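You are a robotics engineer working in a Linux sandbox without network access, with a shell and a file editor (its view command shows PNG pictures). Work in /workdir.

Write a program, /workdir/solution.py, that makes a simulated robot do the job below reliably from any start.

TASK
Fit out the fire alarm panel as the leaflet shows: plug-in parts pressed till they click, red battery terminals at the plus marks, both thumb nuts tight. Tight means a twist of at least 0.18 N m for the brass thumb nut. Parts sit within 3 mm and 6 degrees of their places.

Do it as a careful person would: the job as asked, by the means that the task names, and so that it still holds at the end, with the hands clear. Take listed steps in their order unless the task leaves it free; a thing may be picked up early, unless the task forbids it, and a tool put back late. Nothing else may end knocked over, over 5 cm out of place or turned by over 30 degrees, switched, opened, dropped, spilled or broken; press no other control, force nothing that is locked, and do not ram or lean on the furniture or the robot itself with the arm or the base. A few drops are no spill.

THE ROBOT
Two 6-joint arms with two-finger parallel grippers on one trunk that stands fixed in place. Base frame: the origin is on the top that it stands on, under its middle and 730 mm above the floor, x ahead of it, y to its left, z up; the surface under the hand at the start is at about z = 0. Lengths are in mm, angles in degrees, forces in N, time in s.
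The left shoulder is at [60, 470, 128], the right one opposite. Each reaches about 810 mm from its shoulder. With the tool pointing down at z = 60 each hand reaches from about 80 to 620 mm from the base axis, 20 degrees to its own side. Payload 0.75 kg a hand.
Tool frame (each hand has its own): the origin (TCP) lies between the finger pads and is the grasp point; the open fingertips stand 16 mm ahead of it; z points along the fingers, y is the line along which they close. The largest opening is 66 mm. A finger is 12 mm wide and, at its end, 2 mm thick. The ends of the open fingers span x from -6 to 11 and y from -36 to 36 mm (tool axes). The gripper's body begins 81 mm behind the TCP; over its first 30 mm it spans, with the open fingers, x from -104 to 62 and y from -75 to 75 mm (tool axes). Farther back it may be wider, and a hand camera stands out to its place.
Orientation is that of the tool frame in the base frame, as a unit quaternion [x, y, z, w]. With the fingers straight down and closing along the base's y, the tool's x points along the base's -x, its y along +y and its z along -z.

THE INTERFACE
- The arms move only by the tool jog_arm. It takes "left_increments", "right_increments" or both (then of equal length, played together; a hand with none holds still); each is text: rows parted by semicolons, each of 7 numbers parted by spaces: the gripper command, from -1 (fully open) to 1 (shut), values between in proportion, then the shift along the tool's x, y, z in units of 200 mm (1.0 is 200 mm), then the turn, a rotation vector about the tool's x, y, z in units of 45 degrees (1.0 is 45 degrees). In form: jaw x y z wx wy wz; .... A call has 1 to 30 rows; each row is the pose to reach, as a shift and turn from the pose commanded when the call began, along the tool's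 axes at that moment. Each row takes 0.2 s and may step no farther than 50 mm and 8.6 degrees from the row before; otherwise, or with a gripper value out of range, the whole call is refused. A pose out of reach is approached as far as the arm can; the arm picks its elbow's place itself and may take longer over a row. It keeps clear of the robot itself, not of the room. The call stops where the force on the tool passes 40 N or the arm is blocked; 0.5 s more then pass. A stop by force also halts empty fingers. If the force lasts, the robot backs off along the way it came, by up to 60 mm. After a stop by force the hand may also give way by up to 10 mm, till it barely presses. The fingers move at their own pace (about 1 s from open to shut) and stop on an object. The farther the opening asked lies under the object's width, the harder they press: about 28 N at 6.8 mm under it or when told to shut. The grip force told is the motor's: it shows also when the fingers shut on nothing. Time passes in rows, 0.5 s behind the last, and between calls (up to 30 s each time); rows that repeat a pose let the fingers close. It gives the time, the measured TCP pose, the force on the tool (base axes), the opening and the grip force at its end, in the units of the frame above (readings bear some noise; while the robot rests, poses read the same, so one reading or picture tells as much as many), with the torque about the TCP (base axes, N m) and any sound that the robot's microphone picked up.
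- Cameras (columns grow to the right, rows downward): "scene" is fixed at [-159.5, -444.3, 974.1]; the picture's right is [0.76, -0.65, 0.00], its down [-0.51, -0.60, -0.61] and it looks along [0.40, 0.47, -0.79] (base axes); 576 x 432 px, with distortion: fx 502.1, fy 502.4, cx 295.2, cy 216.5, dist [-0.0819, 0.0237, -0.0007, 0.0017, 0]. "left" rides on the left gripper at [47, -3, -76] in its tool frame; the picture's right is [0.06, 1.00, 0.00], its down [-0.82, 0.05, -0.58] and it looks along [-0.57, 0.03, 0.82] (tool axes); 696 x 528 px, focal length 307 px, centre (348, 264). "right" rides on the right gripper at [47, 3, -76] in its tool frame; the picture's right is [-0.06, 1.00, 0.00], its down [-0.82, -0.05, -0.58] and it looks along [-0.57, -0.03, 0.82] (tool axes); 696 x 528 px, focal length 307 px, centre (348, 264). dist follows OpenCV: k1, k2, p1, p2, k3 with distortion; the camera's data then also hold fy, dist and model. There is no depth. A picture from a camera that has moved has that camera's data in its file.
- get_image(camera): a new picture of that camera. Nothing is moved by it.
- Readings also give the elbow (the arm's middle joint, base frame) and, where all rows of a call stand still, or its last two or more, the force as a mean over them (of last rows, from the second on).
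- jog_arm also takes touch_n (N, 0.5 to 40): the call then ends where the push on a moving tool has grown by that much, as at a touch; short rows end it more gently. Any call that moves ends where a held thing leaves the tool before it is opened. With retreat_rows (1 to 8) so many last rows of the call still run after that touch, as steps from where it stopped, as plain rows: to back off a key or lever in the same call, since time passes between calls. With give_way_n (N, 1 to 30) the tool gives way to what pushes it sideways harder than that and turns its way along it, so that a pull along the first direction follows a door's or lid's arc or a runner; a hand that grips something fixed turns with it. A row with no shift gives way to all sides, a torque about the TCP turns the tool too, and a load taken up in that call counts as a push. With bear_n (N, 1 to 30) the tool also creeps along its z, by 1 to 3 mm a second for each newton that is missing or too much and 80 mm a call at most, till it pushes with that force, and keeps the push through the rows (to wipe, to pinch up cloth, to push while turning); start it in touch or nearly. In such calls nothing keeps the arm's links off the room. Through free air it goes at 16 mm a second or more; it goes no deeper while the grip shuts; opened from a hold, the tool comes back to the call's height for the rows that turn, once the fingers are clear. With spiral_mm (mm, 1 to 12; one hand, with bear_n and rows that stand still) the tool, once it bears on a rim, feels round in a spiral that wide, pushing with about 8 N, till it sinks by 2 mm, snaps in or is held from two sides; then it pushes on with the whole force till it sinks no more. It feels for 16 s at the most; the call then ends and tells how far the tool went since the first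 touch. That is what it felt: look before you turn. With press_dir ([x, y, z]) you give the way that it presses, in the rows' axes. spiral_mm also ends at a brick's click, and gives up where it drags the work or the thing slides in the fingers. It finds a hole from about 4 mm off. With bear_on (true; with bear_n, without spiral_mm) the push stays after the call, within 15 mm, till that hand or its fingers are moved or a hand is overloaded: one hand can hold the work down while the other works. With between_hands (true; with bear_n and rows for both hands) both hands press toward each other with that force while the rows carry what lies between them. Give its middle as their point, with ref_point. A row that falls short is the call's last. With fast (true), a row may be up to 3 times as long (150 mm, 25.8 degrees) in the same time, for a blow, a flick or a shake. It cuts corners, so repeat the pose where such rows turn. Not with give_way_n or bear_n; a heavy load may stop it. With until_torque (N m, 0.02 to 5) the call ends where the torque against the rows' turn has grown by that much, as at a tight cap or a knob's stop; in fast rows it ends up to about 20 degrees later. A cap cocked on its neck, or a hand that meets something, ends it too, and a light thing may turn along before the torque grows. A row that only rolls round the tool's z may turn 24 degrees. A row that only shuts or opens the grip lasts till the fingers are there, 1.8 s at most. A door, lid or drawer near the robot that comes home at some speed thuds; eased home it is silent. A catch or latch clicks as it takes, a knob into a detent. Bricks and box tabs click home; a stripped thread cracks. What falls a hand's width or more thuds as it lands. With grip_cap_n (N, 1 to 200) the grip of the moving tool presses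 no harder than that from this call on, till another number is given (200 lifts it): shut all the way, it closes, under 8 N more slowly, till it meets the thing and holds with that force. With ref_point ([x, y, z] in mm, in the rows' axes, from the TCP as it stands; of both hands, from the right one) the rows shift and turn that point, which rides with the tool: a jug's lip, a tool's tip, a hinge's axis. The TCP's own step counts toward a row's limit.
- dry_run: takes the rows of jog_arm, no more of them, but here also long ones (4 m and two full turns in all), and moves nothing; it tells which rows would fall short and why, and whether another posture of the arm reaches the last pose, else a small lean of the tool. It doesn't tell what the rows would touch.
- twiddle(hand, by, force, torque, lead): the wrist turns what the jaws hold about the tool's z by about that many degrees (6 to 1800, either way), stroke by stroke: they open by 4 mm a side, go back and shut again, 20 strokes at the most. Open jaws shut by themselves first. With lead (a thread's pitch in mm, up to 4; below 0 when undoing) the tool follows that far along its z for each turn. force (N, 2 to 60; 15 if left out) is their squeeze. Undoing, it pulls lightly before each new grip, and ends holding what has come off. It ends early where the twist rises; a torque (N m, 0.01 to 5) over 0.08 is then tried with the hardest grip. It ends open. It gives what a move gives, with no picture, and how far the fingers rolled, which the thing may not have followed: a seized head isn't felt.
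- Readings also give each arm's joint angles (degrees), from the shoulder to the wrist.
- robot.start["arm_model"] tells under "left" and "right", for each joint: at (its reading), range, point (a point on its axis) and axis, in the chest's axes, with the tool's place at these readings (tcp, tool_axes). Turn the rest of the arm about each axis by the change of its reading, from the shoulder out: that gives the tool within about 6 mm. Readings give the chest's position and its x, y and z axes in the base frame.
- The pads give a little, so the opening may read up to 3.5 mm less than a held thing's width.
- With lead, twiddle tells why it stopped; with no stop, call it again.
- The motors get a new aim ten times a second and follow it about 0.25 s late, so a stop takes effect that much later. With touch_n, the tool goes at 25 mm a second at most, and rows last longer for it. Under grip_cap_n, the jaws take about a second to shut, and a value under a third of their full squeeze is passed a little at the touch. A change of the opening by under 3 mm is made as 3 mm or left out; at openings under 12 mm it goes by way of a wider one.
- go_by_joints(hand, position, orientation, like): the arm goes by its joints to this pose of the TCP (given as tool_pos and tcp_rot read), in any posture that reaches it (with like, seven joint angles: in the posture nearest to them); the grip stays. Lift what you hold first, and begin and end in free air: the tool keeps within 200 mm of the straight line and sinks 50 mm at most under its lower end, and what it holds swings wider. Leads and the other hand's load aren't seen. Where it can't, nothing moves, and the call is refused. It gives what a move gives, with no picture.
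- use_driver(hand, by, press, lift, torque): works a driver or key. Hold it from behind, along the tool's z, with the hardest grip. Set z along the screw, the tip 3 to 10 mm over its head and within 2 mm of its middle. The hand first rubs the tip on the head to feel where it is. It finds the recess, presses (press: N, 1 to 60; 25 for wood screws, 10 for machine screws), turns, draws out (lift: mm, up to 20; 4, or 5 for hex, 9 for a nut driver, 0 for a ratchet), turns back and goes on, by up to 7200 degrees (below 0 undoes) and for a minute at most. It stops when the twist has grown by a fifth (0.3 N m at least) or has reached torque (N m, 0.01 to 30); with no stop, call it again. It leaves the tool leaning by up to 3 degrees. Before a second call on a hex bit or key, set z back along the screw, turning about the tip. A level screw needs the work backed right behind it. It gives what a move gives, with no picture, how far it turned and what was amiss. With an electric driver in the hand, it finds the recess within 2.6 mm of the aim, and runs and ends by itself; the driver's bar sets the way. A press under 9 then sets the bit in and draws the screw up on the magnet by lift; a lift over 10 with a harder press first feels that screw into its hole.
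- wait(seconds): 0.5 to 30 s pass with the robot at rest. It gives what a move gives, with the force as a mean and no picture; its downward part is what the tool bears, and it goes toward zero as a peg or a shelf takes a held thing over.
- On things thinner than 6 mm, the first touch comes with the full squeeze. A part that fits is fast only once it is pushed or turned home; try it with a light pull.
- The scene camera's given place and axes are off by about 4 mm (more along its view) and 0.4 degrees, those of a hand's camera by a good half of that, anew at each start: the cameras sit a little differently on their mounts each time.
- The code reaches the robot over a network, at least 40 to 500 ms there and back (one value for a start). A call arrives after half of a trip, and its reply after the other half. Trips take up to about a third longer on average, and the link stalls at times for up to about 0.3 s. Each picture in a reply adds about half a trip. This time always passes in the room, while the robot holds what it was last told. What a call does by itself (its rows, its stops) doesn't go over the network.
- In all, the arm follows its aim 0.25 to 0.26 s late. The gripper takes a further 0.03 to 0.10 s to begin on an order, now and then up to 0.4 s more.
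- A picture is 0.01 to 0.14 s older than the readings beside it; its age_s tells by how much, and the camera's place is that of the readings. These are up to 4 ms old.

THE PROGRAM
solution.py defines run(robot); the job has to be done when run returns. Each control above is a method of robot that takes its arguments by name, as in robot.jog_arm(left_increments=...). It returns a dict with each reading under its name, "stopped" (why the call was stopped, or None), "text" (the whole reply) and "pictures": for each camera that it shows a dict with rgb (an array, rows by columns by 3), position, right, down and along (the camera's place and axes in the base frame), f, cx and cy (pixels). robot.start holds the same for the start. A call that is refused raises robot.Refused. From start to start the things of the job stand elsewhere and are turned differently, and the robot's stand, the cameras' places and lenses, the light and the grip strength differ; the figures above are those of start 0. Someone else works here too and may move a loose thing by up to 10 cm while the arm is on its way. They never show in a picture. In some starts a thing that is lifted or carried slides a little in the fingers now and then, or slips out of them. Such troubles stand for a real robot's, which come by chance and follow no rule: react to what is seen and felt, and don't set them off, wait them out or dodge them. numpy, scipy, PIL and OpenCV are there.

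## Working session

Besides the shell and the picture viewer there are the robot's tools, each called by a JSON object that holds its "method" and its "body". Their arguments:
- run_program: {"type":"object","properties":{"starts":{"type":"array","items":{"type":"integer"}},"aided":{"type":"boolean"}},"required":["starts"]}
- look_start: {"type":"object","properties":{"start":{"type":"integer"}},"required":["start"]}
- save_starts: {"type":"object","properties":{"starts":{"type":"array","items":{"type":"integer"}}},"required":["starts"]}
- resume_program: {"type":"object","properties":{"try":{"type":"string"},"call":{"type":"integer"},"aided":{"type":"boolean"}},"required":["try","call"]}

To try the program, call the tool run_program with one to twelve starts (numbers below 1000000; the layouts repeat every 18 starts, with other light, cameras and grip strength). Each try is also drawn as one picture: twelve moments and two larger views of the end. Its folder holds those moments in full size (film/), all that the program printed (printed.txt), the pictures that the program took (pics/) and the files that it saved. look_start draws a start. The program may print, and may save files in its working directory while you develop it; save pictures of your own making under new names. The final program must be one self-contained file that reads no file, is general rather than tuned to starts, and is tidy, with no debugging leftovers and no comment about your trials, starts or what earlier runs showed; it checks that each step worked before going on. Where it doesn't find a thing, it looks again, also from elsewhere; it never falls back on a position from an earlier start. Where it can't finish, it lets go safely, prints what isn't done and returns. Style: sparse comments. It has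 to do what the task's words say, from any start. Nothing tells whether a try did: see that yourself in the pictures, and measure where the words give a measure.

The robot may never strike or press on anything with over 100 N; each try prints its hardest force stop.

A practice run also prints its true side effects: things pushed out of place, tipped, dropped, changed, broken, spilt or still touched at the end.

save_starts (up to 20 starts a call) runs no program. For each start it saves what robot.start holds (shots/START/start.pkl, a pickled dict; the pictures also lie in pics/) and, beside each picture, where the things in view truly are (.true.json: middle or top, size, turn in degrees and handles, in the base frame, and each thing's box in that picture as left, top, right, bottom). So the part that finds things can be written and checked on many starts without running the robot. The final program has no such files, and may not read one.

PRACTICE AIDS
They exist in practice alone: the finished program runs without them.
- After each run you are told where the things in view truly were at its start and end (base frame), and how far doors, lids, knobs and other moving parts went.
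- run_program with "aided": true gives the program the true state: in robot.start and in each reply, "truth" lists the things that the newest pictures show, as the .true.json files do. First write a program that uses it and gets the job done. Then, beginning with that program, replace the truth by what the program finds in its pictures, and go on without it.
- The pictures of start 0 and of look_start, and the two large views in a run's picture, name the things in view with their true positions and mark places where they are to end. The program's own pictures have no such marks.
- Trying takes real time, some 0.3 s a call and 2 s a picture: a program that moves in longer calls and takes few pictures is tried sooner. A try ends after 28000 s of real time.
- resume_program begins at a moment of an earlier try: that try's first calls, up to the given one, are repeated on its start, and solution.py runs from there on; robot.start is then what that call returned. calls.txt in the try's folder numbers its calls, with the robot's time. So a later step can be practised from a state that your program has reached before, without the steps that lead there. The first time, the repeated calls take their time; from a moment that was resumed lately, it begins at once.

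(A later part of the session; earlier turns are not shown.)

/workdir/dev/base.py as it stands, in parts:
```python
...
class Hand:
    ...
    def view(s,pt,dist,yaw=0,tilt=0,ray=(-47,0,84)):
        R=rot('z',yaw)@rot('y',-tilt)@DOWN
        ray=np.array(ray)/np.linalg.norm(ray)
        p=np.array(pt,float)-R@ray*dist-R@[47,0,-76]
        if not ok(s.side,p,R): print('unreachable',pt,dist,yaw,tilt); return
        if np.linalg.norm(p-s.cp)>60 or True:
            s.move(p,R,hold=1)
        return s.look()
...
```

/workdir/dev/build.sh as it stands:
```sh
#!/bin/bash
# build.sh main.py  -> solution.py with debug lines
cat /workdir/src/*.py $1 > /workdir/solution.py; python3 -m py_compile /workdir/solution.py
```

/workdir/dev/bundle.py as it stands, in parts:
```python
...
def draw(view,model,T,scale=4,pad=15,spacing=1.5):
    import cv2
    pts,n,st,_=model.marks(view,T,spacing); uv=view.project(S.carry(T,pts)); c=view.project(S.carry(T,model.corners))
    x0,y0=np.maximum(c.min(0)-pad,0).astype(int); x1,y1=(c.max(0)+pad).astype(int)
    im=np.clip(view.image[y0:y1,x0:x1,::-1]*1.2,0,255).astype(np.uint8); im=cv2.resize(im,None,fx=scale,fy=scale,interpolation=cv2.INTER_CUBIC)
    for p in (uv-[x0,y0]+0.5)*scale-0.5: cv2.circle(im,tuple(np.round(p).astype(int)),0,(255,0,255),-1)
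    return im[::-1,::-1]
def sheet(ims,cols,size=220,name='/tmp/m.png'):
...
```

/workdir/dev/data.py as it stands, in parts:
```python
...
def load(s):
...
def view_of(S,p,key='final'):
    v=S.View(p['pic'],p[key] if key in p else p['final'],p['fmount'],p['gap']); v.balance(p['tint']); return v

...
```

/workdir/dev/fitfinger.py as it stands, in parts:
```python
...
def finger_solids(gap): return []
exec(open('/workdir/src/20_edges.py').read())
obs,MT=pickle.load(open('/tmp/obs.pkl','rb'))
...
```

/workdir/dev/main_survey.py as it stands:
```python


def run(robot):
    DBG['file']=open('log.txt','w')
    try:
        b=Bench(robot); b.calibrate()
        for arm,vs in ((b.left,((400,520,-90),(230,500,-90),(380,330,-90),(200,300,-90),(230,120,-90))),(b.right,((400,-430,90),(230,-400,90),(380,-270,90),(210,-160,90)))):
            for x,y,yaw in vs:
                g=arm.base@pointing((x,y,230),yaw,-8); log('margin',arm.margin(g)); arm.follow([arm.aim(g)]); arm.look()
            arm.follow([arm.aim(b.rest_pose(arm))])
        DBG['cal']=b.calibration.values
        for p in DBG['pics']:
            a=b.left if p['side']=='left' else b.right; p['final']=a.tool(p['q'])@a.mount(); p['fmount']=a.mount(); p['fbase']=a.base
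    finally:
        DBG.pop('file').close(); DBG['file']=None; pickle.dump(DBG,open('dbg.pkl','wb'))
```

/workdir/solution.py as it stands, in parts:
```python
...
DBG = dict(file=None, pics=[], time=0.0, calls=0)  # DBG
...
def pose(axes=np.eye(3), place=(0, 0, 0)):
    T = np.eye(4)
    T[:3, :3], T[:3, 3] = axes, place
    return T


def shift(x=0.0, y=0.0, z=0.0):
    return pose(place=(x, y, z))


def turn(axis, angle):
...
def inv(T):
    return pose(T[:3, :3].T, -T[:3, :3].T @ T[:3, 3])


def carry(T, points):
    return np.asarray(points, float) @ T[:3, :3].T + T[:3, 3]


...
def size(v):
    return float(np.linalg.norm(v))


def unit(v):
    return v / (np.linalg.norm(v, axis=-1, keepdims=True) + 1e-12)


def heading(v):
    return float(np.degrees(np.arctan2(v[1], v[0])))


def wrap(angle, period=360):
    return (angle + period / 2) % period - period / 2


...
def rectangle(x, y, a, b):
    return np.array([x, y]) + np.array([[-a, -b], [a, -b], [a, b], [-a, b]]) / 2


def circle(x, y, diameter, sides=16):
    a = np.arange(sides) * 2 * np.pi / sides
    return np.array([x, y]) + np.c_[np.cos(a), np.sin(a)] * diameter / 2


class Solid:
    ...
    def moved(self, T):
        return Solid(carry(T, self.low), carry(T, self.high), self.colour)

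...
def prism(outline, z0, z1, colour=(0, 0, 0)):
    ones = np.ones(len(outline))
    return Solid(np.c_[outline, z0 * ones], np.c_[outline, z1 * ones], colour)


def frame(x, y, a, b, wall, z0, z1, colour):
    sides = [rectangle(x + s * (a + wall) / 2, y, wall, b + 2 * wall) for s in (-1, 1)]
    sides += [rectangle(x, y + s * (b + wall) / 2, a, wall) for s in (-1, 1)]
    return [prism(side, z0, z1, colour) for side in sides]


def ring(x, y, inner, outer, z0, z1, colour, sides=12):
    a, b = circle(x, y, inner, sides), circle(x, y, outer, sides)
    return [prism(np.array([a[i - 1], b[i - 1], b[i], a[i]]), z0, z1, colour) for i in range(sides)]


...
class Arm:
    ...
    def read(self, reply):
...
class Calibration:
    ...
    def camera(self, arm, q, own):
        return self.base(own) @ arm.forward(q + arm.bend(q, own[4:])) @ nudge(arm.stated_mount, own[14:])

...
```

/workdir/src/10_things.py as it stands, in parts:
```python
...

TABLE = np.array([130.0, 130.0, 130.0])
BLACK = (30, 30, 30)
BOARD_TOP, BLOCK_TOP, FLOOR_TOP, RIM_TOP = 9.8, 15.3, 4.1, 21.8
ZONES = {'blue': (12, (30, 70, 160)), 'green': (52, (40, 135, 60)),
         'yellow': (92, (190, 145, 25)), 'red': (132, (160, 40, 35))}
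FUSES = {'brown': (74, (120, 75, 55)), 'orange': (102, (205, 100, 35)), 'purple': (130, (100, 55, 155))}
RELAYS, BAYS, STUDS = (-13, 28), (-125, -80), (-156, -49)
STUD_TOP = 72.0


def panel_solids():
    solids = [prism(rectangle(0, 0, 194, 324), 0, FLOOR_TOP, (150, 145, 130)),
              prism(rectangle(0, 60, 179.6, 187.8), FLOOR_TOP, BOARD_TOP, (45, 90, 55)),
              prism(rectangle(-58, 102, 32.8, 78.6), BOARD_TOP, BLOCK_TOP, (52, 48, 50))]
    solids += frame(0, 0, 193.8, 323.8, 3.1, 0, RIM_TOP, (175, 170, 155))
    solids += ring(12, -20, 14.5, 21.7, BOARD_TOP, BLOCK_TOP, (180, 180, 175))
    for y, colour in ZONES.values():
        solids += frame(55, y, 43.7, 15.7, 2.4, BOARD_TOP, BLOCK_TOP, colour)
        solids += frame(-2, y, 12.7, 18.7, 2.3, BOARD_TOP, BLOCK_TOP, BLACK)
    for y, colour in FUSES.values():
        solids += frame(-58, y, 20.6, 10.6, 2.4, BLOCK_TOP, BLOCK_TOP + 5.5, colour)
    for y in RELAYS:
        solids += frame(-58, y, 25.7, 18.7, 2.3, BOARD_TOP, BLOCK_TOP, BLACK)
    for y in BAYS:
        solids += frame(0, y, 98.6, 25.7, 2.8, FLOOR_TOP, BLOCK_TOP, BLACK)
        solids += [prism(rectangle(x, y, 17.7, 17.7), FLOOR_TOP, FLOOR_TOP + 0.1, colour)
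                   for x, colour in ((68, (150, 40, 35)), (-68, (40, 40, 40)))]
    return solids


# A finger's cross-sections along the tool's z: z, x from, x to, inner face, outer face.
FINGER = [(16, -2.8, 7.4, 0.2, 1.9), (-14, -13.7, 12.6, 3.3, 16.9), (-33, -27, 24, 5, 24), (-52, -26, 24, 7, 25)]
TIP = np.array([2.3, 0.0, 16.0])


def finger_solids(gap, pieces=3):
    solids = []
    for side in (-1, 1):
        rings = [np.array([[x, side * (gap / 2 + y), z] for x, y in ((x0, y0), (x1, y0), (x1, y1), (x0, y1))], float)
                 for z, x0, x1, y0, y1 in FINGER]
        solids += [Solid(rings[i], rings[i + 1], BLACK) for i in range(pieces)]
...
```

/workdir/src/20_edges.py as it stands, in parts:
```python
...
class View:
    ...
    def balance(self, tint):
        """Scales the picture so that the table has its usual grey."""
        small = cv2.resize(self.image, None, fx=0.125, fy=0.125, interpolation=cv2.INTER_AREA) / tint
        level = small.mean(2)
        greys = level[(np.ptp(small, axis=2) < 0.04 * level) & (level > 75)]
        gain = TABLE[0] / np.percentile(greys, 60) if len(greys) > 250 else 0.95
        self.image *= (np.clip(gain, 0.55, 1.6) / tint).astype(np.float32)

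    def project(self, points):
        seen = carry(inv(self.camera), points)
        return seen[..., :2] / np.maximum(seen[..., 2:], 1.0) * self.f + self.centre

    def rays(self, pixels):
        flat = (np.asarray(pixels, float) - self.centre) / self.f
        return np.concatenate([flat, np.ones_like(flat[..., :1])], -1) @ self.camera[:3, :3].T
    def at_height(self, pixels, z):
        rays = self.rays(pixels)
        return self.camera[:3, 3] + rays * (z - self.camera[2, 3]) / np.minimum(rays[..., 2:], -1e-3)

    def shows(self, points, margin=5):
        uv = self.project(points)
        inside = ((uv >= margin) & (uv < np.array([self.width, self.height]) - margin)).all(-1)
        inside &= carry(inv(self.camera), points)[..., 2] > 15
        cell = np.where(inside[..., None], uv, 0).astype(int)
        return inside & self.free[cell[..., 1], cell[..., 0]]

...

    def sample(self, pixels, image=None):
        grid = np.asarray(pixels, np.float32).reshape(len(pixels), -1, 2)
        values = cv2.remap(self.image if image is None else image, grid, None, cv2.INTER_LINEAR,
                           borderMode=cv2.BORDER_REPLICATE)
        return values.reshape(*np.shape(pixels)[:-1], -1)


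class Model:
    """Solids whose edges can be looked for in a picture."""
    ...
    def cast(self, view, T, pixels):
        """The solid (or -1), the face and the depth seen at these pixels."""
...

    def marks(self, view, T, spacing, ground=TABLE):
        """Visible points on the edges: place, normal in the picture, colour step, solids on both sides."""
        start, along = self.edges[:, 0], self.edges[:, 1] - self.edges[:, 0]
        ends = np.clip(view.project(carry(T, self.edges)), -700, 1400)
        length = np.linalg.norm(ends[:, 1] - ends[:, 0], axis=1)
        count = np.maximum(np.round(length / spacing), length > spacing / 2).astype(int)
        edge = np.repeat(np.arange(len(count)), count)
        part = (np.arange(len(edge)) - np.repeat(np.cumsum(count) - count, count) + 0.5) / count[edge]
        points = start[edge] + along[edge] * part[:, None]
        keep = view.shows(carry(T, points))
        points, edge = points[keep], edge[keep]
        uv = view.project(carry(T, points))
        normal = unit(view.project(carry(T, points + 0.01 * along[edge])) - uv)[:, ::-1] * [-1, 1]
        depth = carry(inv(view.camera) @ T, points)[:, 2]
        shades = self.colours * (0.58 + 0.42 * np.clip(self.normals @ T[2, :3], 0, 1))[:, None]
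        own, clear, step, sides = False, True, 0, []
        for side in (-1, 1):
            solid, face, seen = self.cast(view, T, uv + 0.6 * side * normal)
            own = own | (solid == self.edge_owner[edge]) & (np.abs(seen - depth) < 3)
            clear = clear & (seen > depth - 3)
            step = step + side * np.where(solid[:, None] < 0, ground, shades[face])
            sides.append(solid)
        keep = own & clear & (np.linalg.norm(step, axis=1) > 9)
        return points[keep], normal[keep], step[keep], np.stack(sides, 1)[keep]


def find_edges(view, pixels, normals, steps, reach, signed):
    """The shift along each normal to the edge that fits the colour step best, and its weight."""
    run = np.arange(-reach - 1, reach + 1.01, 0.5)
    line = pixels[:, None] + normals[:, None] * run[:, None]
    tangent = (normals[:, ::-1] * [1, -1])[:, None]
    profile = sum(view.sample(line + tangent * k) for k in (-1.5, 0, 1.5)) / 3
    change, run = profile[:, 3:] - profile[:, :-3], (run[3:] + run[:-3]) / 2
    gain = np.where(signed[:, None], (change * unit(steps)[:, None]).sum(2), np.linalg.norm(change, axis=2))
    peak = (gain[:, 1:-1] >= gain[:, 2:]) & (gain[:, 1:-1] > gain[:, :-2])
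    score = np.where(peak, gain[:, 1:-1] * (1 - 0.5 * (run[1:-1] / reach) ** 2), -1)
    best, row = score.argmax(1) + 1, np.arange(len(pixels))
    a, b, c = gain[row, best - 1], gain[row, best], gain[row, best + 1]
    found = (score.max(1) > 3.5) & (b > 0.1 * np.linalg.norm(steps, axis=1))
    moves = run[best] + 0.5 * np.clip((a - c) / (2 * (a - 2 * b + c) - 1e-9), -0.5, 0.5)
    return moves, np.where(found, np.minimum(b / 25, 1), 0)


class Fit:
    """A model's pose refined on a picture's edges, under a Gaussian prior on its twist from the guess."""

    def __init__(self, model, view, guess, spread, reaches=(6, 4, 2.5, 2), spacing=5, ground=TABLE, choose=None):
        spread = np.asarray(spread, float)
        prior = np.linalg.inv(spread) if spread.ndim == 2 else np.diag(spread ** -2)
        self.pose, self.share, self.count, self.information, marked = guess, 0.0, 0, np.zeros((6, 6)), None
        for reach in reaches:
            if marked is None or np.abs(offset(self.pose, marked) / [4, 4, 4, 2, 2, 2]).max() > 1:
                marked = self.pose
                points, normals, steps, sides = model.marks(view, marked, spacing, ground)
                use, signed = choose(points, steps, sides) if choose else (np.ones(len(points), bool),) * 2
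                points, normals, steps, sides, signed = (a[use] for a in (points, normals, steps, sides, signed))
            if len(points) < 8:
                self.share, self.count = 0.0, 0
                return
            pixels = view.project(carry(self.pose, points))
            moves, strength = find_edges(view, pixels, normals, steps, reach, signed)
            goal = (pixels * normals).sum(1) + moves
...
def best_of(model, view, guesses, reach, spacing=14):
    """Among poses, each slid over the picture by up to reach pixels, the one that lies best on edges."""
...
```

View /tmp/m.png

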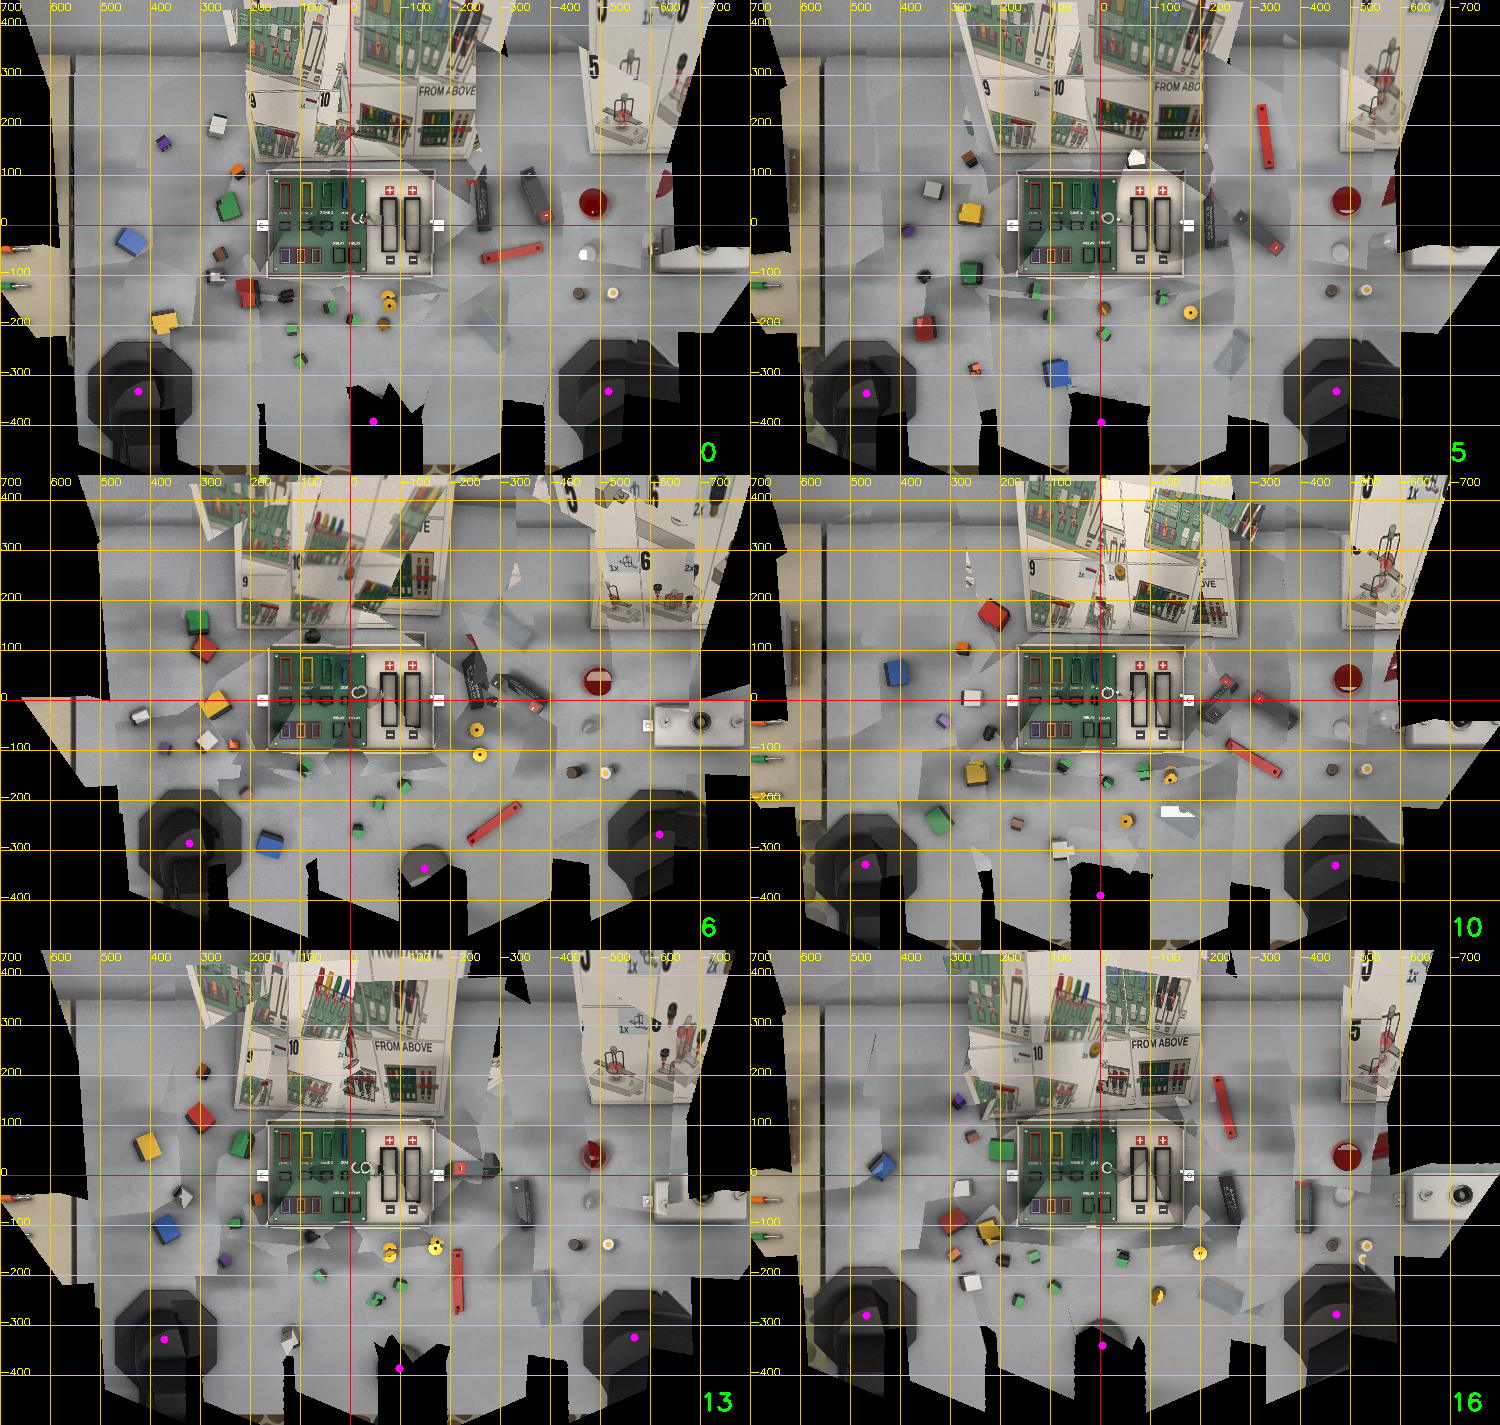

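```bash
cd /workdir
python3 - <<'E'
p='src/10_things.py'; s=open(p).read()
a=s.index("TABLE = "); b=s.index("# A finger's cross-sections")
new='''TABLE = np.array([130.0, 130.0, 130.0])
BLACK = (30, 30, 30)
FLOOR_TOP, BOARD_TOP, BLOCK_TOP, RIM_TOP, STUD_TOP = 4.1, 9.8, 15.3, 21.8, 74.0
SOCKET_DEPTH, FOOT, BATTERY_TOP, BAR_THICKNESS = 5.5, 6.25, 52.0, 9.7
ZONES = {'blue': (12, (35, 80, 175)), 'green': (52, (45, 140, 65)),
         'yellow': (92, (205, 160, 30)), 'red': (132, (185, 45, 40))}
FUSES = {'brown': (74, (120, 68, 45)), 'orange': (102, (210, 95, 30)), 'purple': (130, (105, 55, 165))}
RELAYS, BAYS, STUDS = (28, -13), (-80, -125), (-50, -155)


def panel_solids():
    solids = [prism(rectangle(0, 0, 194, 324), 0, FLOOR_TOP, (150, 145, 130)),
              prism(rectangle(0, 60, 179.6, 187.8), FLOOR_TOP, BOARD_TOP, (45, 90, 55)),
              prism(rectangle(-58, 102, 32.8, 78.6), BOARD_TOP, BLOCK_TOP, (52, 48, 50))]
    solids += frame(0, 0, 193.8, 323.8, 3.1, 0, RIM_TOP, (175, 170, 155))
    solids += ring(12, -20, 14.5, 21.7, BOARD_TOP, BLOCK_TOP, (180, 180, 175))
    for y, colour in ZONES.values():
        solids += frame(55, y, 43.7, 15.7, 2.4, BOARD_TOP, BLOCK_TOP, colour)
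        solids += frame(-2, y, 12.7, 18.7, 2.3, BOARD_TOP, BLOCK_TOP, BLACK)
    for y, colour in FUSES.values():
        solids += frame(-58, y, 20.6, 10.6, 2.4, BLOCK_TOP, BLOCK_TOP + SOCKET_DEPTH, colour)
    for y in RELAYS:
        solids += frame(-58, y, 25.7, 18.7, 2.3, BOARD_TOP, BLOCK_TOP, BLACK)
    for y in BAYS:
        solids += frame(0, y, 98.6, 25.7, 2.8, FLOOR_TOP, BLOCK_TOP, BLACK)
        solids += [prism(rectangle(x, y, 17.7, 17.7), FLOOR_TOP, FLOOR_TOP + 0.1, colour)
                   for x, colour in ((68, (150, 40, 35)), (-68, (40, 40, 40)))]
    return solids


class Kind:
    """A sort of loose part. Its own frame: origin in the middle of its underside, x along it, z up."""

    def __init__(self, name, extent, solids, count=1, light=(0.72, 1.3), sheen=0.4):
        self.name, self.extent, self.count, self.light, self.sheen = name, np.array(extent, float), count, light, sheen
        self.solids, self.round = solids, extent[0] == extent[1]
        self.centre = np.array([0, 0, extent[2] / 2])

    def resting(self, up):
        """Its pose on the table at the origin when its own direction `up` points upward."""
        R = {(0, 0, 1): np.eye(4), (0, 0, -1): turn('x', 180), (0, 1, 0): turn('x', 90), (0, -1, 0): turn('x', -90),
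             (1, 0, 0): turn('y', -90), (-1, 0, 0): turn('y', 90)}[up]
        return shift(z=abs(self.extent @ up) / 2) @ R @ shift(*-self.centre)


def plug_in(name, a, b, h, colour, count=1, **look):
    """Edges are rounded off, so a part looks a little smaller than it is."""
    if a == b:
        body, foot = circle(0, 0, a - 0.4, 20), circle(0, 0, 13.8, 20)
    else:
        body, foot = rectangle(0, 0, a - 0.3, b - 0.5), rectangle(0, 0, a - 3.4, b - 3.1)
    return Kind(name, (a, b, h), [prism(body, FOOT, h - 0.3, colour), prism(foot, 0.1, FOOT, (40, 40, 40))], count, **look)


PLUG = plug_in('terminal plug', 21, 15, 21, (70, 160, 90), 4)
FUSE = {name: plug_in(name + ' fuse', 23, 12, 21, colour) for name, (_, colour) in FUSES.items()}
BUZZER = plug_in('buzzer', 22, 22, 26, (38, 38, 38), light=(0.4, 1.6), sheen=0.05)
RELAY = plug_in('relay', 28, 21, 36, (190, 188, 182), 2, light=(0.82, 1.4), sheen=0.05)
MODULE = {name: plug_in(name + ' zone module', 46, 18, 40, colour) for name, (_, colour) in ZONES.items()}
COVER = Kind('fuse cover', (84, 38, 31), [prism(rectangle(0, 0, 83.5, 37.5), 0, 30.5, (112, 119, 127))])
BATTERY = Kind('battery', (97, 24, BATTERY_TOP),
               [prism(rectangle(0, 0, 96.4, 23.6), 0, BATTERY_TOP, (70, 70, 76))]
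               + [prism(rectangle(x, 0, 16.3, 18), BATTERY_TOP, BATTERY_TOP + 0.2, colour)
                  for x, colour in ((37, (180, 50, 45)), (-37, (38, 38, 38)))], 2, (0.6, 1.45), 0.05)
BAR = Kind('clamp bar', (123, 18, BAR_THICKNESS),
           [prism(rectangle(0, 0, 122.4, 17.8), 0, 9.5, (185, 48, 42))]
           + [prism(circle(x, 0, 7.2, 12), -0.05, 9.55, (75, 30, 28)) for x in (-52.5, 52.5)])
NUT = Kind('thumb nut', (26, 26, 18),
           [prism(circle(0, 0, 25.9, 20), 5, 17.7, (180, 132, 28)), prism(circle(0, 0, 6.3, 12), 0, 17.75, (40, 30, 15))],
           2, (0.4, 1.6))
KINDS = [PLUG, *FUSE.values(), *MODULE.values(), NUT, BAR, RELAY, BATTERY, BUZZER, COVER]

UPRIGHT = (0, 0, 1)


class Thing:
    def __init__(self, kind, T):
        self.kind, self.pose, self.fitted, self.seen_from = kind, T, False, 1e3

    @property
    def centre(self):
        return carry(self.pose, self.kind.centre)

    @property
    def up(self):
        axis = np.abs(self.pose[2, :3]).argmax()
        return tuple(int(np.sign(self.pose[2, axis])) * (i == axis) for i in range(3))

    def solids(self):
        return [solid.moved(self.pose) for solid in self.kind.solids]


'''
open(p,'w').write(s[:a]+new+s[b:])

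p='src/20_edges.py'; s=open(p).read()
a=s.index("    def marks(self"); b=s.index("def find_edges")
new='''    def shades(self, T):
        return self.colours * (0.58 + 0.42 * np.clip(self.normals @ T[2, :3], 0, 1))[:, None]

    def marks(self, view, T, spacing, scenery=None):
        """Visible points on the edges: place, normal in the picture, colour step, solids on both sides."""
        start, along = self.edges[:, 0], self.edges[:, 1] - self.edges[:, 0]
        ends = np.clip(view.project(carry(T, self.edges)), -700, 1400)
        length = np.linalg.norm(ends[:, 1] - ends[:, 0], axis=1)
        count = np.maximum(np.round(length / spacing), length > spacing / 2).astype(int)
        edge = np.repeat(np.arange(len(count)), count)
        part = (np.arange(len(edge)) - np.repeat(np.cumsum(count) - count, count) + 0.5) / count[edge]
        points = start[edge] + along[edge] * part[:, None]
        keep = view.shows(carry(T, points))
        points, edge = points[keep], edge[keep]
        uv = view.project(carry(T, points))
        normal = unit(view.project(carry(T, points + 0.01 * along[edge])) - uv)[:, ::-1] * [-1, 1]
        depth = carry(inv(view.camera) @ T, points)[:, 2]
        own, clear, step, sides = False, True, 0, []
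        for side in (-1, 1):
            solid, face, seen = self.cast(view, T, uv + 0.6 * side * normal)
            colour = np.where(solid[:, None] < 0, TABLE, self.shades(T)[face])
            own = own | (solid == self.edge_owner[edge]) & (np.abs(seen - depth) < 3)
            if scenery:
                _, face, other = scenery.cast(view, np.eye(4), uv + 1.5 * side * normal)
                colour = np.where((other < seen - 3)[:, None], scenery.shades(np.eye(4))[face], colour)
                seen = np.minimum(seen, other + 1)
            clear, step = clear & (seen > depth - 3), step + side * colour
            sides.append(solid)
        keep = own & clear & (np.linalg.norm(step, axis=1) > 12)
        return points[keep], normal[keep], step[keep], np.stack(sides, 1)[keep]


'''
s=s[:a]+new+s[b:]
s=s.replace("spacing=5, ground=TABLE, choose=None","spacing=5, scenery=None, choose=None").replace("model.marks(view, marked, spacing, ground)","model.marks(view, marked, spacing, scenery)")
s=s.replace('''    def sample(self, pixels, image=None):
        grid = np.asarray(pixels, np.float32).reshape(len(pixels), -1, 2)
        values = cv2.remap(self.image if image is None else image, grid, None, cv2.INTER_LINEAR,
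                           borderMode=cv2.BORDER_REPLICATE)
''','''    def box(self, points, grow=0):
        uv = self.project(points)
        return uv.min(0) - grow, uv.max(0) + grow

    def scenery(self, solids, low=(0, 0), high=(696, 528)):
        """A model of those solids that reach into this part of the picture."""
        boxes = [self.box(solid.corners) for solid in solids]
        solids = [solid for solid, (a, b) in zip(solids, boxes) if (a < high).all() and (b > low).all()]
        return Model(solids) if solids else None

    def sample(self, pixels, image=None):
        grid = np.asarray(pixels, np.float32).reshape(len(pixels), -1, 2)
        values = cv2.remap(self.image if image is None else image, grid, None, cv2.INTER_LINEAR,
                           borderMode=cv2.BORDER_REPLICATE)
''')
open(p,'w').write(s)
E
cat > src/25_detect.py <<'E'
# ---------------------------------------------------------------- recognising loose parts

def likeness(rgb, colour, light, sheen=0.0, tolerance=4.0):
    """How well pixels fit a surface of this colour under some light in that range, from 0 to 1."""
    colour = np.array(colour, np.float32)
    level, hue = rgb.mean(-1), colour - colour.mean()
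    tinge = rgb - level[..., None]
    lit = np.clip(tinge @ hue / (hue @ hue) if size(hue) > 20 else level / colour.mean(), *light)
    rest = level - lit * colour.mean()
    rest -= np.clip(rest, -5, 130 * sheen)
    off = ((tinge - lit[..., None] * hue) ** 2).sum(-1) / (tolerance + 0.13 * lit * size(hue)) ** 2
    return np.exp(-0.5 * (off + (rest / 6) ** 2))


def surface(rgb, kind, solid, facing_up):
    if kind is COVER:
        blue = (rgb[..., 2] - rgb[..., 0]) / (rgb.mean(-1) + 1)
        return np.clip((blue - 0.015) / 0.04, 0, 1) * likeness(rgb, solid.colour, (0.55, 1.3), 0, 12)
    if max(solid.colour) < 80 and solid is not kind.solids[0]:
        return likeness(rgb, solid.colour, (0.25, 1.6), 0.05, 6)
    light = kind.light if facing_up else (0.35 * kind.light[0], 0.9 * kind.light[1] - 0.35 * (kind is RELAY))
    return likeness(rgb, solid.colour, light, kind.sheen if facing_up else min(kind.sheen, 0.15), 5)


def bare(rgb, kind):
    return 1 - surface(rgb, kind, kind.solids[0], True) if kind is COVER else likeness(rgb, TABLE, (0.6, 1.1), 0, 5)


class Patch:
    """A piece of a picture round a place, with the evidence for each of a kind's surfaces."""

    def __init__(self, view, kind, place, slack, solids):
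        self.view, self.kind, self.model = view, kind, Model(kind.solids)
        radius = size(kind.extent) / 2
        cube = np.array(list(itertools.product((-1, 1), repeat=3))) * 0.8
        inner, outer = view.box(place + cube * (radius + 2)), view.box(place + cube * (radius + 2 + slack))
        self.step = max(np.sqrt(np.prod(inner[1] - inner[0])) / (46 if radius < 40 else 80), 1)
        self.rim = int(np.clip((inner[0] - outer[0]).max() / self.step, 1, 40))
        count = np.minimum(((inner[1] - inner[0]) / self.step).astype(int), 160) + 2 * self.rim
        self.pixels = inner[0] + (np.stack(np.meshgrid(*map(np.arange, count)), -1) - self.rim) * self.step
        self.scenery = view.scenery(solids, *outer)
        self.shown = view.sample(self.pixels, np.pad(view.free[1:-1, 1:-1], 1).astype(np.float32))[..., 0] > 0.5
        ground = self.shown.copy()
        if self.scenery:
            depth = self.scenery.cast(view, np.eye(4), self.pixels.reshape(-1, 2))[2].reshape(ground.shape)
            ground &= depth > 1e8
            self.shown &= depth > carry(inv(view.camera), place)[2] - 3
        rgb = view.sample(self.pixels, view.soft)
        greys = rgb[ground & (np.ptp(rgb, axis=2) < 0.09 * rgb.mean(2)) & (rgb.mean(2) > 68)]
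        self.rgb = rgb = rgb * (TABLE / np.median(greys, 0) if len(greys) > 0.15 * ground.size else np.ones(3))
        self.likes = np.array([surface(rgb, kind, solid, up) for solid in kind.solids for up in (False, True)])
        other = np.maximum(bare(rgb, kind), 0.35)
        gains = self.likes - other
        self.gains = (np.concatenate([gains, -np.maximum(gains[:2].max(0), 0)[None] * ground]) * self.shown)

    def window(self, maps):
        return maps[..., self.rim:-self.rim, self.rim:-self.rim]

    def labels(self, T):
        """Which surface each pixel of the window would show; the last label is a band round the part."""
        pixels = self.pixels[self.rim:-self.rim, self.rim:-self.rim]
        solid, face, _ = self.model.cast(self.view, T, pixels.reshape(-1, 2))
        labels = np.where(solid < 0, -1, 2 * solid + (self.model.normals @ T[2, :3] > 0.7)[face])
        labels = labels.reshape(pixels.shape[:2])
        band = cv2.dilate((labels >= 0).astype(np.uint8), np.ones((7, 7), np.uint8)) > 0
        return np.where(band & (labels < 0), len(self.gains) - 1, labels)

    def slide(self, T):
        """The best score within the slack, and the pose that has it."""
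        labels = self.labels(T)
        scores = sum(cv2.matchTemplate(gain.astype(np.float32), (labels == i).astype(np.float32), cv2.TM_CCORR)
                     for i, gain in enumerate(self.gains))
        row, column = np.unravel_index(scores.argmax(), scores.shape)
        centre = carry(T, self.kind.centre)
        pixel = self.view.project(centre) + (np.array([column, row]) - self.rim) * self.step
        return scores.max(), shift(*(self.view.at_height(pixel, centre[2]) - centre)) @ T

    def judge(self, T):
        """The score, the share of the part that looks right, the share of it in view, and the spill round it."""
        labels, shown = self.labels(T), self.window(self.shown)
        body, band = (labels >= 0) & (labels < len(self.likes)), labels == len(self.likes)
        gains = np.take_along_axis(self.window(self.gains), np.maximum(labels, 0)[None], 0)[0] * (labels >= 0)
        likes = np.take_along_axis(self.window(self.likes), np.clip(labels, 0, len(self.likes) - 1)[None], 0)[0]
        core = (cv2.erode(body.astype(np.uint8), np.ones((3, 3), np.uint8)) > 0) & shown
        if core.sum() < 12:
            return 0, 0, 0, 1
        return gains.sum(), likes[core].mean(), shown[body].mean(), -gains[band].mean()


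def rests_of(kind):
    if kind is BAR:
        return [(UPRIGHT, 180), ((0, 1, 0), 180)]
    if kind is BATTERY:
        return [(up, 360) for up in (UPRIGHT, (0, 1, 0), (1, 0, 0), (-1, 0, 0))]
    if kind is COVER:
        return [(UPRIGHT, 180)]
    if kind.round:
        return [(UPRIGHT, 1), ((0, 1, 0), 360), ((0, 0, -1), 1)]
    return [(UPRIGHT, 180), ((0, 1, 0), 360), ((1, 0, 0), 360), ((0, 0, -1), 180)]


def locate(view, kind, guesses, slack, solids, spread=(4, 4, 0.7, 0.3, 0.3, 6)):
    """The part's pose near one of the guesses, with a measure of how well it fits; or None."""
    place = np.mean([carry(T, kind.centre) for T in guesses], 0)
    patch = Patch(view, kind, place, slack, solids)
    centred, found = Model([solid.moved(shift(*-kind.centre)) for solid in kind.solids]), []
    ranked = sorted(map(patch.slide, guesses), key=lambda item: -item[0])
    for score, T in ranked[:4]:
        if score <= 0 or score < 0.8 * ranked[0][0]:
            break
        reaches = np.maximum(np.array([3, 2, 1.2, 1, 1]) * patch.step, 2).round()
        fit = Fit(centred, view, T @ shift(*kind.centre), spread, reaches, max(patch.step * 1.5, 2.5), patch.scenery)
        T = fit.pose @ shift(*-kind.centre)
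        score, right, shown, spill = patch.judge(T)
        found.append((score * (0.5 + fit.share), T, fit.share, right, shown, spill))
    if not found:
        return None
    _, T, share, right, shown, spill = max(found, key=lambda item: item[0])
    DBG['last'] = (share, right, shown, spill, patch, T, [f[0] for f in found])  # DBG
    if share < 0.5 or right < 0.6 or shown < 0.5 or spill > 0.2:
        return None
    return T, share * right * shown


def blobs(view, kind, ground):
    """Places where the kind's colour shows in about the right amount."""
    rgb = view.even[::2, ::2]
    evidence = np.maximum(*(surface(rgb, kind, kind.solids[0], up) for up in (False, True))) - bare(rgb, kind)
    mask = cv2.morphologyEx(((evidence > 0.4) & ground[::2, ::2]).astype(np.uint8), cv2.MORPH_OPEN, np.ones((2, 2), np.uint8))
    _, _, stats, middles = cv2.connectedComponentsWithStats(mask)
    a, b, c = sorted(kind.extent)
    for area, middle in zip(stats[1:, 4], middles[1:] * 2):
        place = view.at_height(middle, a * 0.7)
        ray = carry(inv(view.camera), place)
        area *= (2 * ray[2] / view.f) ** 2 * ray[2] / size(ray)
        if 0.25 * a * c < area < 1.3 * (a * b + b * c + a * c) and size(ray) < 480:
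            yield place


def search(view, kind, place, solids):
    step = 7.5 if kind.extent[0] > 60 else 15
    guesses = [shift(*place[:2]) @ turn('z', yaw) @ kind.resting(up)
               for up, span in rests_of(kind) for yaw in np.arange(0, span, step)]
    return locate(view, kind, guesses, 8 + 0.2 * kind.extent[0], solids)


E
python3 - <<'E'
p='/workdir/src/20_edges.py'; s=open(p).read()
s=s.replace('''        self.image *= (np.clip(gain, 0.55, 1.6) / tint).astype(np.float32)
''','''        self.image *= (np.clip(gain, 0.55, 1.6) / tint).astype(np.float32)
        self.soft = cv2.GaussianBlur(self.image, (0, 0), 0.9)
        small, level = small * np.clip(gain, 0.55, 1.6), level * np.clip(gain, 0.55, 1.6)
        weight = ((np.ptp(small, axis=2) < 0.06 * level) & (level > 75) & (level < 155)).astype(float)[..., None]
        local = (cv2.GaussianBlur(small * weight, (0, 0), 6) + 0.01 * TABLE) \\
            / (cv2.GaussianBlur(weight, (0, 0), 6)[..., None] + 0.01)
        self.even = self.soft * cv2.resize(TABLE / local, (self.width, self.height)).astype(np.float32)
''')
open(p,'w').write(s)
E
dev/build.sh dev/main_survey.py
cat > dev/t_det.py <<'E'
# score locate() at the true places
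import sys,time; sys.path.insert(0,'/workdir/dev')
from data import *
import solution as S, bundle as B
from solution import *
def kind_of(n):
    for k in KINDS:
        if k.name in n: return k
def true_things(D):
    base=D['pics'][0]['fbase']; out=[]
    for x in D['truth']:
        k=kind_of(x['name']); P=carry(base,x['centre']); up=(0,1,0) if x['tilt']>45 else UPRIGHT
        a=x['yaw']+({PLUG:0,BATTERY:90,BAR:0,COVER:0}.get(k,270))
        out.append(Thing(k,shift(*P[:2])@turn('z',a)@k.resting(up)))
    return out
if __name__=='__main__':
  res={};bad=[];t0=time.time();n=0
  for s in map(int,sys.argv[1:]):
    D=load(s); TT=true_things(D); fixed=panel_solids()[:7]
    for i,p in list(enumerate(D['pics']))[-9:]:
        v=view_of(S,p)
        for t in TT:
            r=size(t.kind.extent)/2
            if not v.shows(t.centre+np.array([[r,0,0],[-r,0,0],[0,r,0],[0,-r,0]])).all() or size(v.camera[:3,3]-t.centre)>450: continue
            S.DBG['last']=None; o=search(v,t.kind,t.centre,fixed); n+=1; L=S.DBG['last']
            if L is None: print('none',s,i,t.kind.name); continue
            u=Thing(t.kind,L[5]); ax=2 if t.up!=UPRIGHT else 0
            ang=wrap(heading(u.pose[:3,ax])-heading(t.pose[:3,ax]),180 if (ax==0 and t.kind is not BATTERY) else 360)
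            ok=u.up==t.up and abs(ang)<8
            res.setdefault(t.kind.name,[]).append((*L[:4],ok,o is not None,abs(ang) if ok else 0))
            if not ok or o is None: print(s,i,t.kind.name,u.up,'%.0f'%ang,np.array(L[:4]),np.array(L[6])); bad.append(B.draw(v,Model(t.kind.solids),L[5],scale=5,pad=8))
  print((time.time()-t0)/n,'s each')
  for k,l in res.items(): l=np.array(l,float); print('%-20s'%k,len(l),'mean',l.mean(0),'min',l[:,:3].min(0),'max spill %.2f'%l[:,3].max())
  if bad: B.sheet(bad[:28],7,190)
E
python3 dev/t_det.py 0 5 9 10
```

```text
0 13 blue zone module (np.int64(0), np.int64(1), np.int64(0)) -0 [ 0.99  0.42  1.   -0.  ] [78.96]
none 0 15 brown fuse
0 16 red zone module (np.int64(0), np.int64(1), np.int64(0)) -0 [ 0.99  0.54  1.   -0.  ] [180.39]
5 13 purple fuse (np.int64(0), np.int64(1), np.int64(0)) 0 [ 1.    0.43  1.   -0.  ] [28.06]
5 15 purple fuse (np.int64(0), np.int64(1), np.int64(0)) -0 [ 0.99  0.45  1.   -0.  ] [84.21 82.8 ]
5 18 battery (np.int64(1), np.int64(0), np.int64(0)) -84 [0.23 0.79 1.   0.15] [147.53 147.53 138.66 138.66]
none 5 20 battery
5 21 terminal plug (np.int64(0), np.int64(1), np.int64(0)) 1 [ 1.   0.6  1.  -0. ] [16.99 17.39 40.69 41.43]
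5 21 terminal plug (np.int64(0), np.int64(0), np.int64(1)) 24 [ 0.65  0.59  1.   -0.  ] [41.19 37.13]
9 13 buzzer (np.int64(0), np.int64(0), np.int64(1)) 163 [0.78 0.95 1.   0.05] [195.76 197.7  208.43 143.79]
9 15 buzzer (np.int64(0), np.int64(1), np.int64(0)) 180 [0.95 0.92 1.   0.  ] [370.78 367.66 234.24 201.05]
none 9 16 green zone module
9 16 buzzer (np.int64(0), np.int64(1), np.int64(0)) 179 [0.84 0.88 1.   0.  ] [275.79 211.09 215.29 277.23]
9 17 terminal plug (np.int64(0), np.int64(1), np.int64(0)) 0 [ 0.96  0.6   1.   -0.  ] [50.48 50.59 42.   52.82]
9 18 fuse cover (np.int64(0), np.int64(0), np.int64(1)) -1 [0.37 0.69 1.   0.01] [268.28]
none 9 20 battery
10 13 blue zone module (np.int64(0), np.int64(1), np.int64(0)) 0 [ 0.95  0.58  1.   -0.  ] [243.28 242.7 ]
none 10 15 purple fuse
10 15 buzzer (np.int64(0), np.int64(1), np.int64(0)) -179 [1.   0.98 1.   0.13] [308.83 207.16 234.81 198.03]
10 16 yellow zone module (np.int64(0), np.int64(1), np.int64(0)) -0 [ 0.92  0.54  1.   -0.  ] [192.94 192.94]
10 16 green zone module (np.int64(0), np.int64(1), np.int64(0)) -0 [ 0.99  0.43  1.   -0.  ] [83.87 83.36]
10 17 brown fuse (np.int64(0), np.int64(1), np.int64(0)) 0 [ 0.97  0.44  1.   -0.  ] [55.18]
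none 10 20 battery
0.44155980502405473 s each
green zone module    8 mean [0.99 0.75 1.   0.   1.   0.88 0.33] min [0.97 0.43 1.  ] max spill -0.00
blue zone module     4 mean [0.97 0.64 1.   0.   1.   0.5  0.17] min [0.94 0.42 1.  ] max spill -0.00
orange fuse          6 mean [0.94 0.8  1.   0.   1.   1.   0.23] min [0.9  0.65 1.  ] max spill -0.00
brown fuse           9 mean [0.96 0.74 1.   0.   1.   0.89 0.47] min [0.92 0.44 1.  ] max spill -0.00
red zone module      8 mean [0.99 0.69 1.   0.   1.   0.88 0.26] min [0.97 0.54 1.  ] max spill -0.00
yellow zone module   6 mean [0.96 0.83 1.   0.   1.   0.83 0.34] min [0.92 0.54 1.  ] max spill -0.00
relay                12 mean [0.93 0.95 1.   0.02 1.   1.   0.31] min [0.85 0.92 1.  ] max spill 0.06
purple fuse          8 mean [0.98 0.64 1.   0.   1.   0.75 0.32] min [0.94 0.43 1.  ] max spill -0.00
terminal plug        39 mean [0.94 0.75 1.   0.   0.97 0.92 0.89] min [0.65 0.59 1.  ] max spill -0.00
battery              8 mean [0.85 0.82 0.96 0.06 0.88 0.88 0.44] min [0.23 0.71 0.7 ] max spill 0.15
clamp bar            5 mean [1.   0.81 1.   0.   1.   1.   0.2 ] min [1.   0.68 1.  ] max spill -0.00
buzzer               4 mean [0.89 0.93 1.   0.05 0.   1.   0.  ] min [0.78 0.88 1.  ] max spill 0.13
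fuse cover           1 mean [0.37 0.69 1.   0.01 1.   0.   0.53] min [0.37 0.69 1.  ] max spill 0.01
```

```bash
cd /workdir; sed -i 's/{PLUG:0,BATTERY:90,BAR:0,COVER:0}/{PLUG:0,BATTERY:90,BAR:0,COVER:0,BUZZER:90}/' dev/t_det.py; cat > /tmp/a.py <<'E'
import sys; sys.path.insert(0,'/workdir/dev')
from t_det import *
st={}
for s in range(18):
    D=load(s); TT=true_things(D); fixed=panel_solids()[:7]
    for i,p in list(enumerate(D['pics']))[1:]:
        v=view_of(S,p)
        for t in TT:
            r=size(t.kind.extent)/2
            if not v.shows(t.centre+np.array([[r,0,0],[-r,0,0],[0,r,0],[0,-r,0],[0,0,r]])).all() or size(v.camera[:3,3]-t.centre)>380: continue
            m=Model(t.kind.solids); g=best_of(m,v,[t.pose],14,3); f=Fit(m,v,g,[3,3,.3,.1,.1,2],(3,2,2),3)
            if f.share<0.8: continue
            pa=Patch(v,t.kind,carry(f.pose,t.kind.centre),3,fixed); L=pa.labels(f.pose); rgb=pa.window(pa.rgb)
            for k in range(2*len(t.kind.solids)):
                mk=(cv2.erode((L==k).astype(np.uint8),np.ones((4,4),np.uint8))>0)&pa.window(pa.shown)
                if mk.sum()>8: st.setdefault((t.kind.name,k),[]).append(np.median(rgb[mk],0))
pickle.dump(st,open('/tmp/st.pkl','wb'))
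E
python3 /tmp/a.py; cat > /tmp/b.py <<'E'
import pickle,numpy as np
np.set_printoptions(suppress=True,precision=2,linewidth=200)
st=pickle.load(open('/tmp/st.pkl','rb'))
for (n,k),l in sorted(st.items()):
    l=np.array(l); top=np.array(st[(n,k|1)]) if (n,k|1) in st else l; c=np.median(top,0); hue=c-c.mean(); lev=l.mean(1); ti=l-lev[:,None]
    lit=ti@hue/(hue@hue) if np.linalg.norm(hue)>20 else lev/c.mean(); P=[0,3,50,97,100]
    if k>1 and n not in('battery','terminal plug','relay'): continue
    print('%-19s'%n,k,'%3d'%len(l),np.median(l,0).round(),'lit',np.percentile(lit,P),'sheen',np.percentile(lev-lit*c.mean(),P).round(),'off',np.percentile(np.linalg.norm(ti-lit[:,None]*hue,axis=1),[50,97,100]).round())
E
python3 /tmp/b.py
```

```text
Traceback (most recent call last):
  File "/tmp/a.py", line 16, in <module>
    if mk.sum()>8: st.setdefault((t.kind.name,k),[]).append(np.median(rgb[mk],0))
                                                                      ~~~^^^^
IndexError: boolean index did not match indexed array along axis 0; size of axis is 44 but size of corresponding boolean axis is 38
Traceback (most recent call last):
  File "/tmp/b.py", line 3, in <module>
    st=pickle.load(open('/tmp/st.pkl','rb'))
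                   ~~~~^^^^^^^^^^^^^^^^^^^^
FileNotFoundError: [Errno 2] No such file or directory: '/tmp/st.pkl'
```

```bash
cd /workdir; sed -i 's/rgb=pa.window(pa.rgb)/rgb=pa.rgb[pa.rim:-pa.rim,pa.rim:-pa.rim]/' /tmp/a.py; python3 /tmp/a.py; python3 /tmp/b.py
```

```text
battery             0  48 [49. 50. 51.] lit [0.45 0.46 0.58 0.83 0.87] sheen [-0. -0.  0.  0.  0.] off [1. 2. 3.]
battery             1  53 [85. 85. 88.] lit [0.79 0.85 1.   1.24 1.38] sheen [-0. -0.  0.  0.  0.] off [0. 1. 2.]
battery             3  53 [160.  58.  55.] lit [0.75 0.78 0.98 1.15 1.19] sheen [-26. -19.   2.  38.  46.] off [0. 1. 1.]
battery             5  53 [52. 50. 50.] lit [0.53 0.63 1.   1.75 1.93] sheen [-0. -0.  0.  0.  0.] off [1. 1. 2.]
blue zone module    0  11 [31. 47. 79.] lit [0.2  0.21 0.36 0.53 0.53] sheen [-4. -3.  8. 49. 50.] off [1. 2. 3.]
blue zone module    1  39 [ 60.  89. 149.] lit [0.81 0.82 1.01 1.16 1.18] sheen [-23. -23.  -1.  33.  42.] off [1. 4. 5.]
brown fuse          0  25 [56. 45. 39.] lit [0.2  0.23 0.33 0.45 0.5 ] sheen [ 3.  3. 22. 37. 39.] off [0. 1. 1.]
brown fuse          1  54 [108.  73.  55.] lit [0.71 0.74 1.   1.15 1.17] sheen [-26. -23.  -1.  62.  76.] off [1. 1. 1.]
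buzzer              0   9 [26. 27. 26.] lit [0.5  0.5  0.59 0.66 0.66] sheen [-0. -0.  0.  0.  0.] off [1. 5. 5.]
buzzer              1  15 [46. 45. 46.] lit [0.93 0.94 1.   1.08 1.08] sheen [0. 0. 0. 0. 0.] off [0. 1. 1.]
clamp bar           1  18 [154.  62.  59.] lit [0.87 0.88 0.99 1.18 1.18] sheen [-28. -27.   1.  19.  20.] off [0. 1. 1.]
green zone module   0   9 [56. 65. 56.] lit [0.15 0.15 0.23 0.5  0.5 ] sheen [ 3.  3. 45. 61. 61.] off [2. 2. 2.]
green zone module   1  32 [ 59. 121.  72.] lit [0.82 0.84 1.   1.18 1.18] sheen [-22. -19.   1.  35.  36.] off [1. 3. 4.]
orange fuse         0  18 [89. 48. 29.] lit [0.24 0.26 0.42 0.52 0.53] sheen [-0.  0.  6. 32. 35.] off [2. 3. 3.]
orange fuse         1  56 [187.  96.  46.] lit [0.56 0.66 1.02 1.16 1.2 ] sheen [-27. -22.  -2.  55.  61.] off [3. 6. 7.]
purple fuse         0  24 [49. 38. 64.] lit [0.2  0.22 0.36 0.48 0.51] sheen [-2. -0. 13. 38. 43.] off [1. 1. 1.]
purple fuse         1  63 [ 95.  65. 134.] lit [0.66 0.68 0.97 1.13 1.17] sheen [-17. -15.   2.  59.  72.] off [1. 2. 2.]
red zone module     0  15 [81. 31. 29.] lit [0.23 0.26 0.44 0.53 0.54] sheen [-3. -2.  6. 44. 51.] off [0. 1. 1.]
red zone module     1  48 [159.  56.  53.] lit [0.82 0.83 1.   1.12 1.18] sheen [-22. -19.   1.  32.  39.] off [0. 1. 1.]
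relay               0  53 [84. 84. 82.] lit [0.21 0.36 0.48 0.59 0.67] sheen [-0.  0.  0.  0.  0.] off [1. 2. 3.]
relay               1  88 [177. 175. 169.] lit [0.77 0.93 1.   1.12 1.2 ] sheen [-0. -0.  0.  0.  0.] off [ 1.  3. 10.]
relay               2  19 [22. 22. 23.] lit [0.35 0.35 0.43 0.56 0.6 ] sheen [-0. -0.  0.  0.  0.] off [1. 2. 2.]
relay               3  43 [52. 52. 52.] lit [0.63 0.81 1.   1.23 1.25] sheen [-0. -0.  0.  0.  0.] off [1. 2. 2.]
terminal plug       0 175 [37. 64. 43.] lit [0.14 0.17 0.41 0.49 0.54] sheen [-7. -5.  4. 42. 52.] off [0. 1. 2.]
terminal plug       1 257 [ 79. 143.  92.] lit [0.82 0.93 1.02 1.14 1.22] sheen [-17. -14.  -1.  18.  34.] off [0. 1. 2.]
terminal plug       2  72 [21. 21. 21.] lit [0.28 0.34 0.43 0.56 0.67] sheen [-0.  0.  0.  0.  0.] off [1. 1. 2.]
terminal plug       3 193 [48. 50. 48.] lit [0.7  0.75 0.99 1.3  1.44] sheen [-0. -0.  0.  0.  0.] off [1. 4. 7.]
yellow zone module  0   6 [88. 69. 25.] lit [0.4  0.4  0.47 0.53 0.54] sheen [-6. -5.  1.  6.  6.] off [1. 1. 1.]
yellow zone module  1  38 [187. 149.  49.] lit [0.62 0.81 1.02 1.11 1.13] sheen [-23. -22.  -1.  43.  53.] off [ 1.  3. 17.]
```

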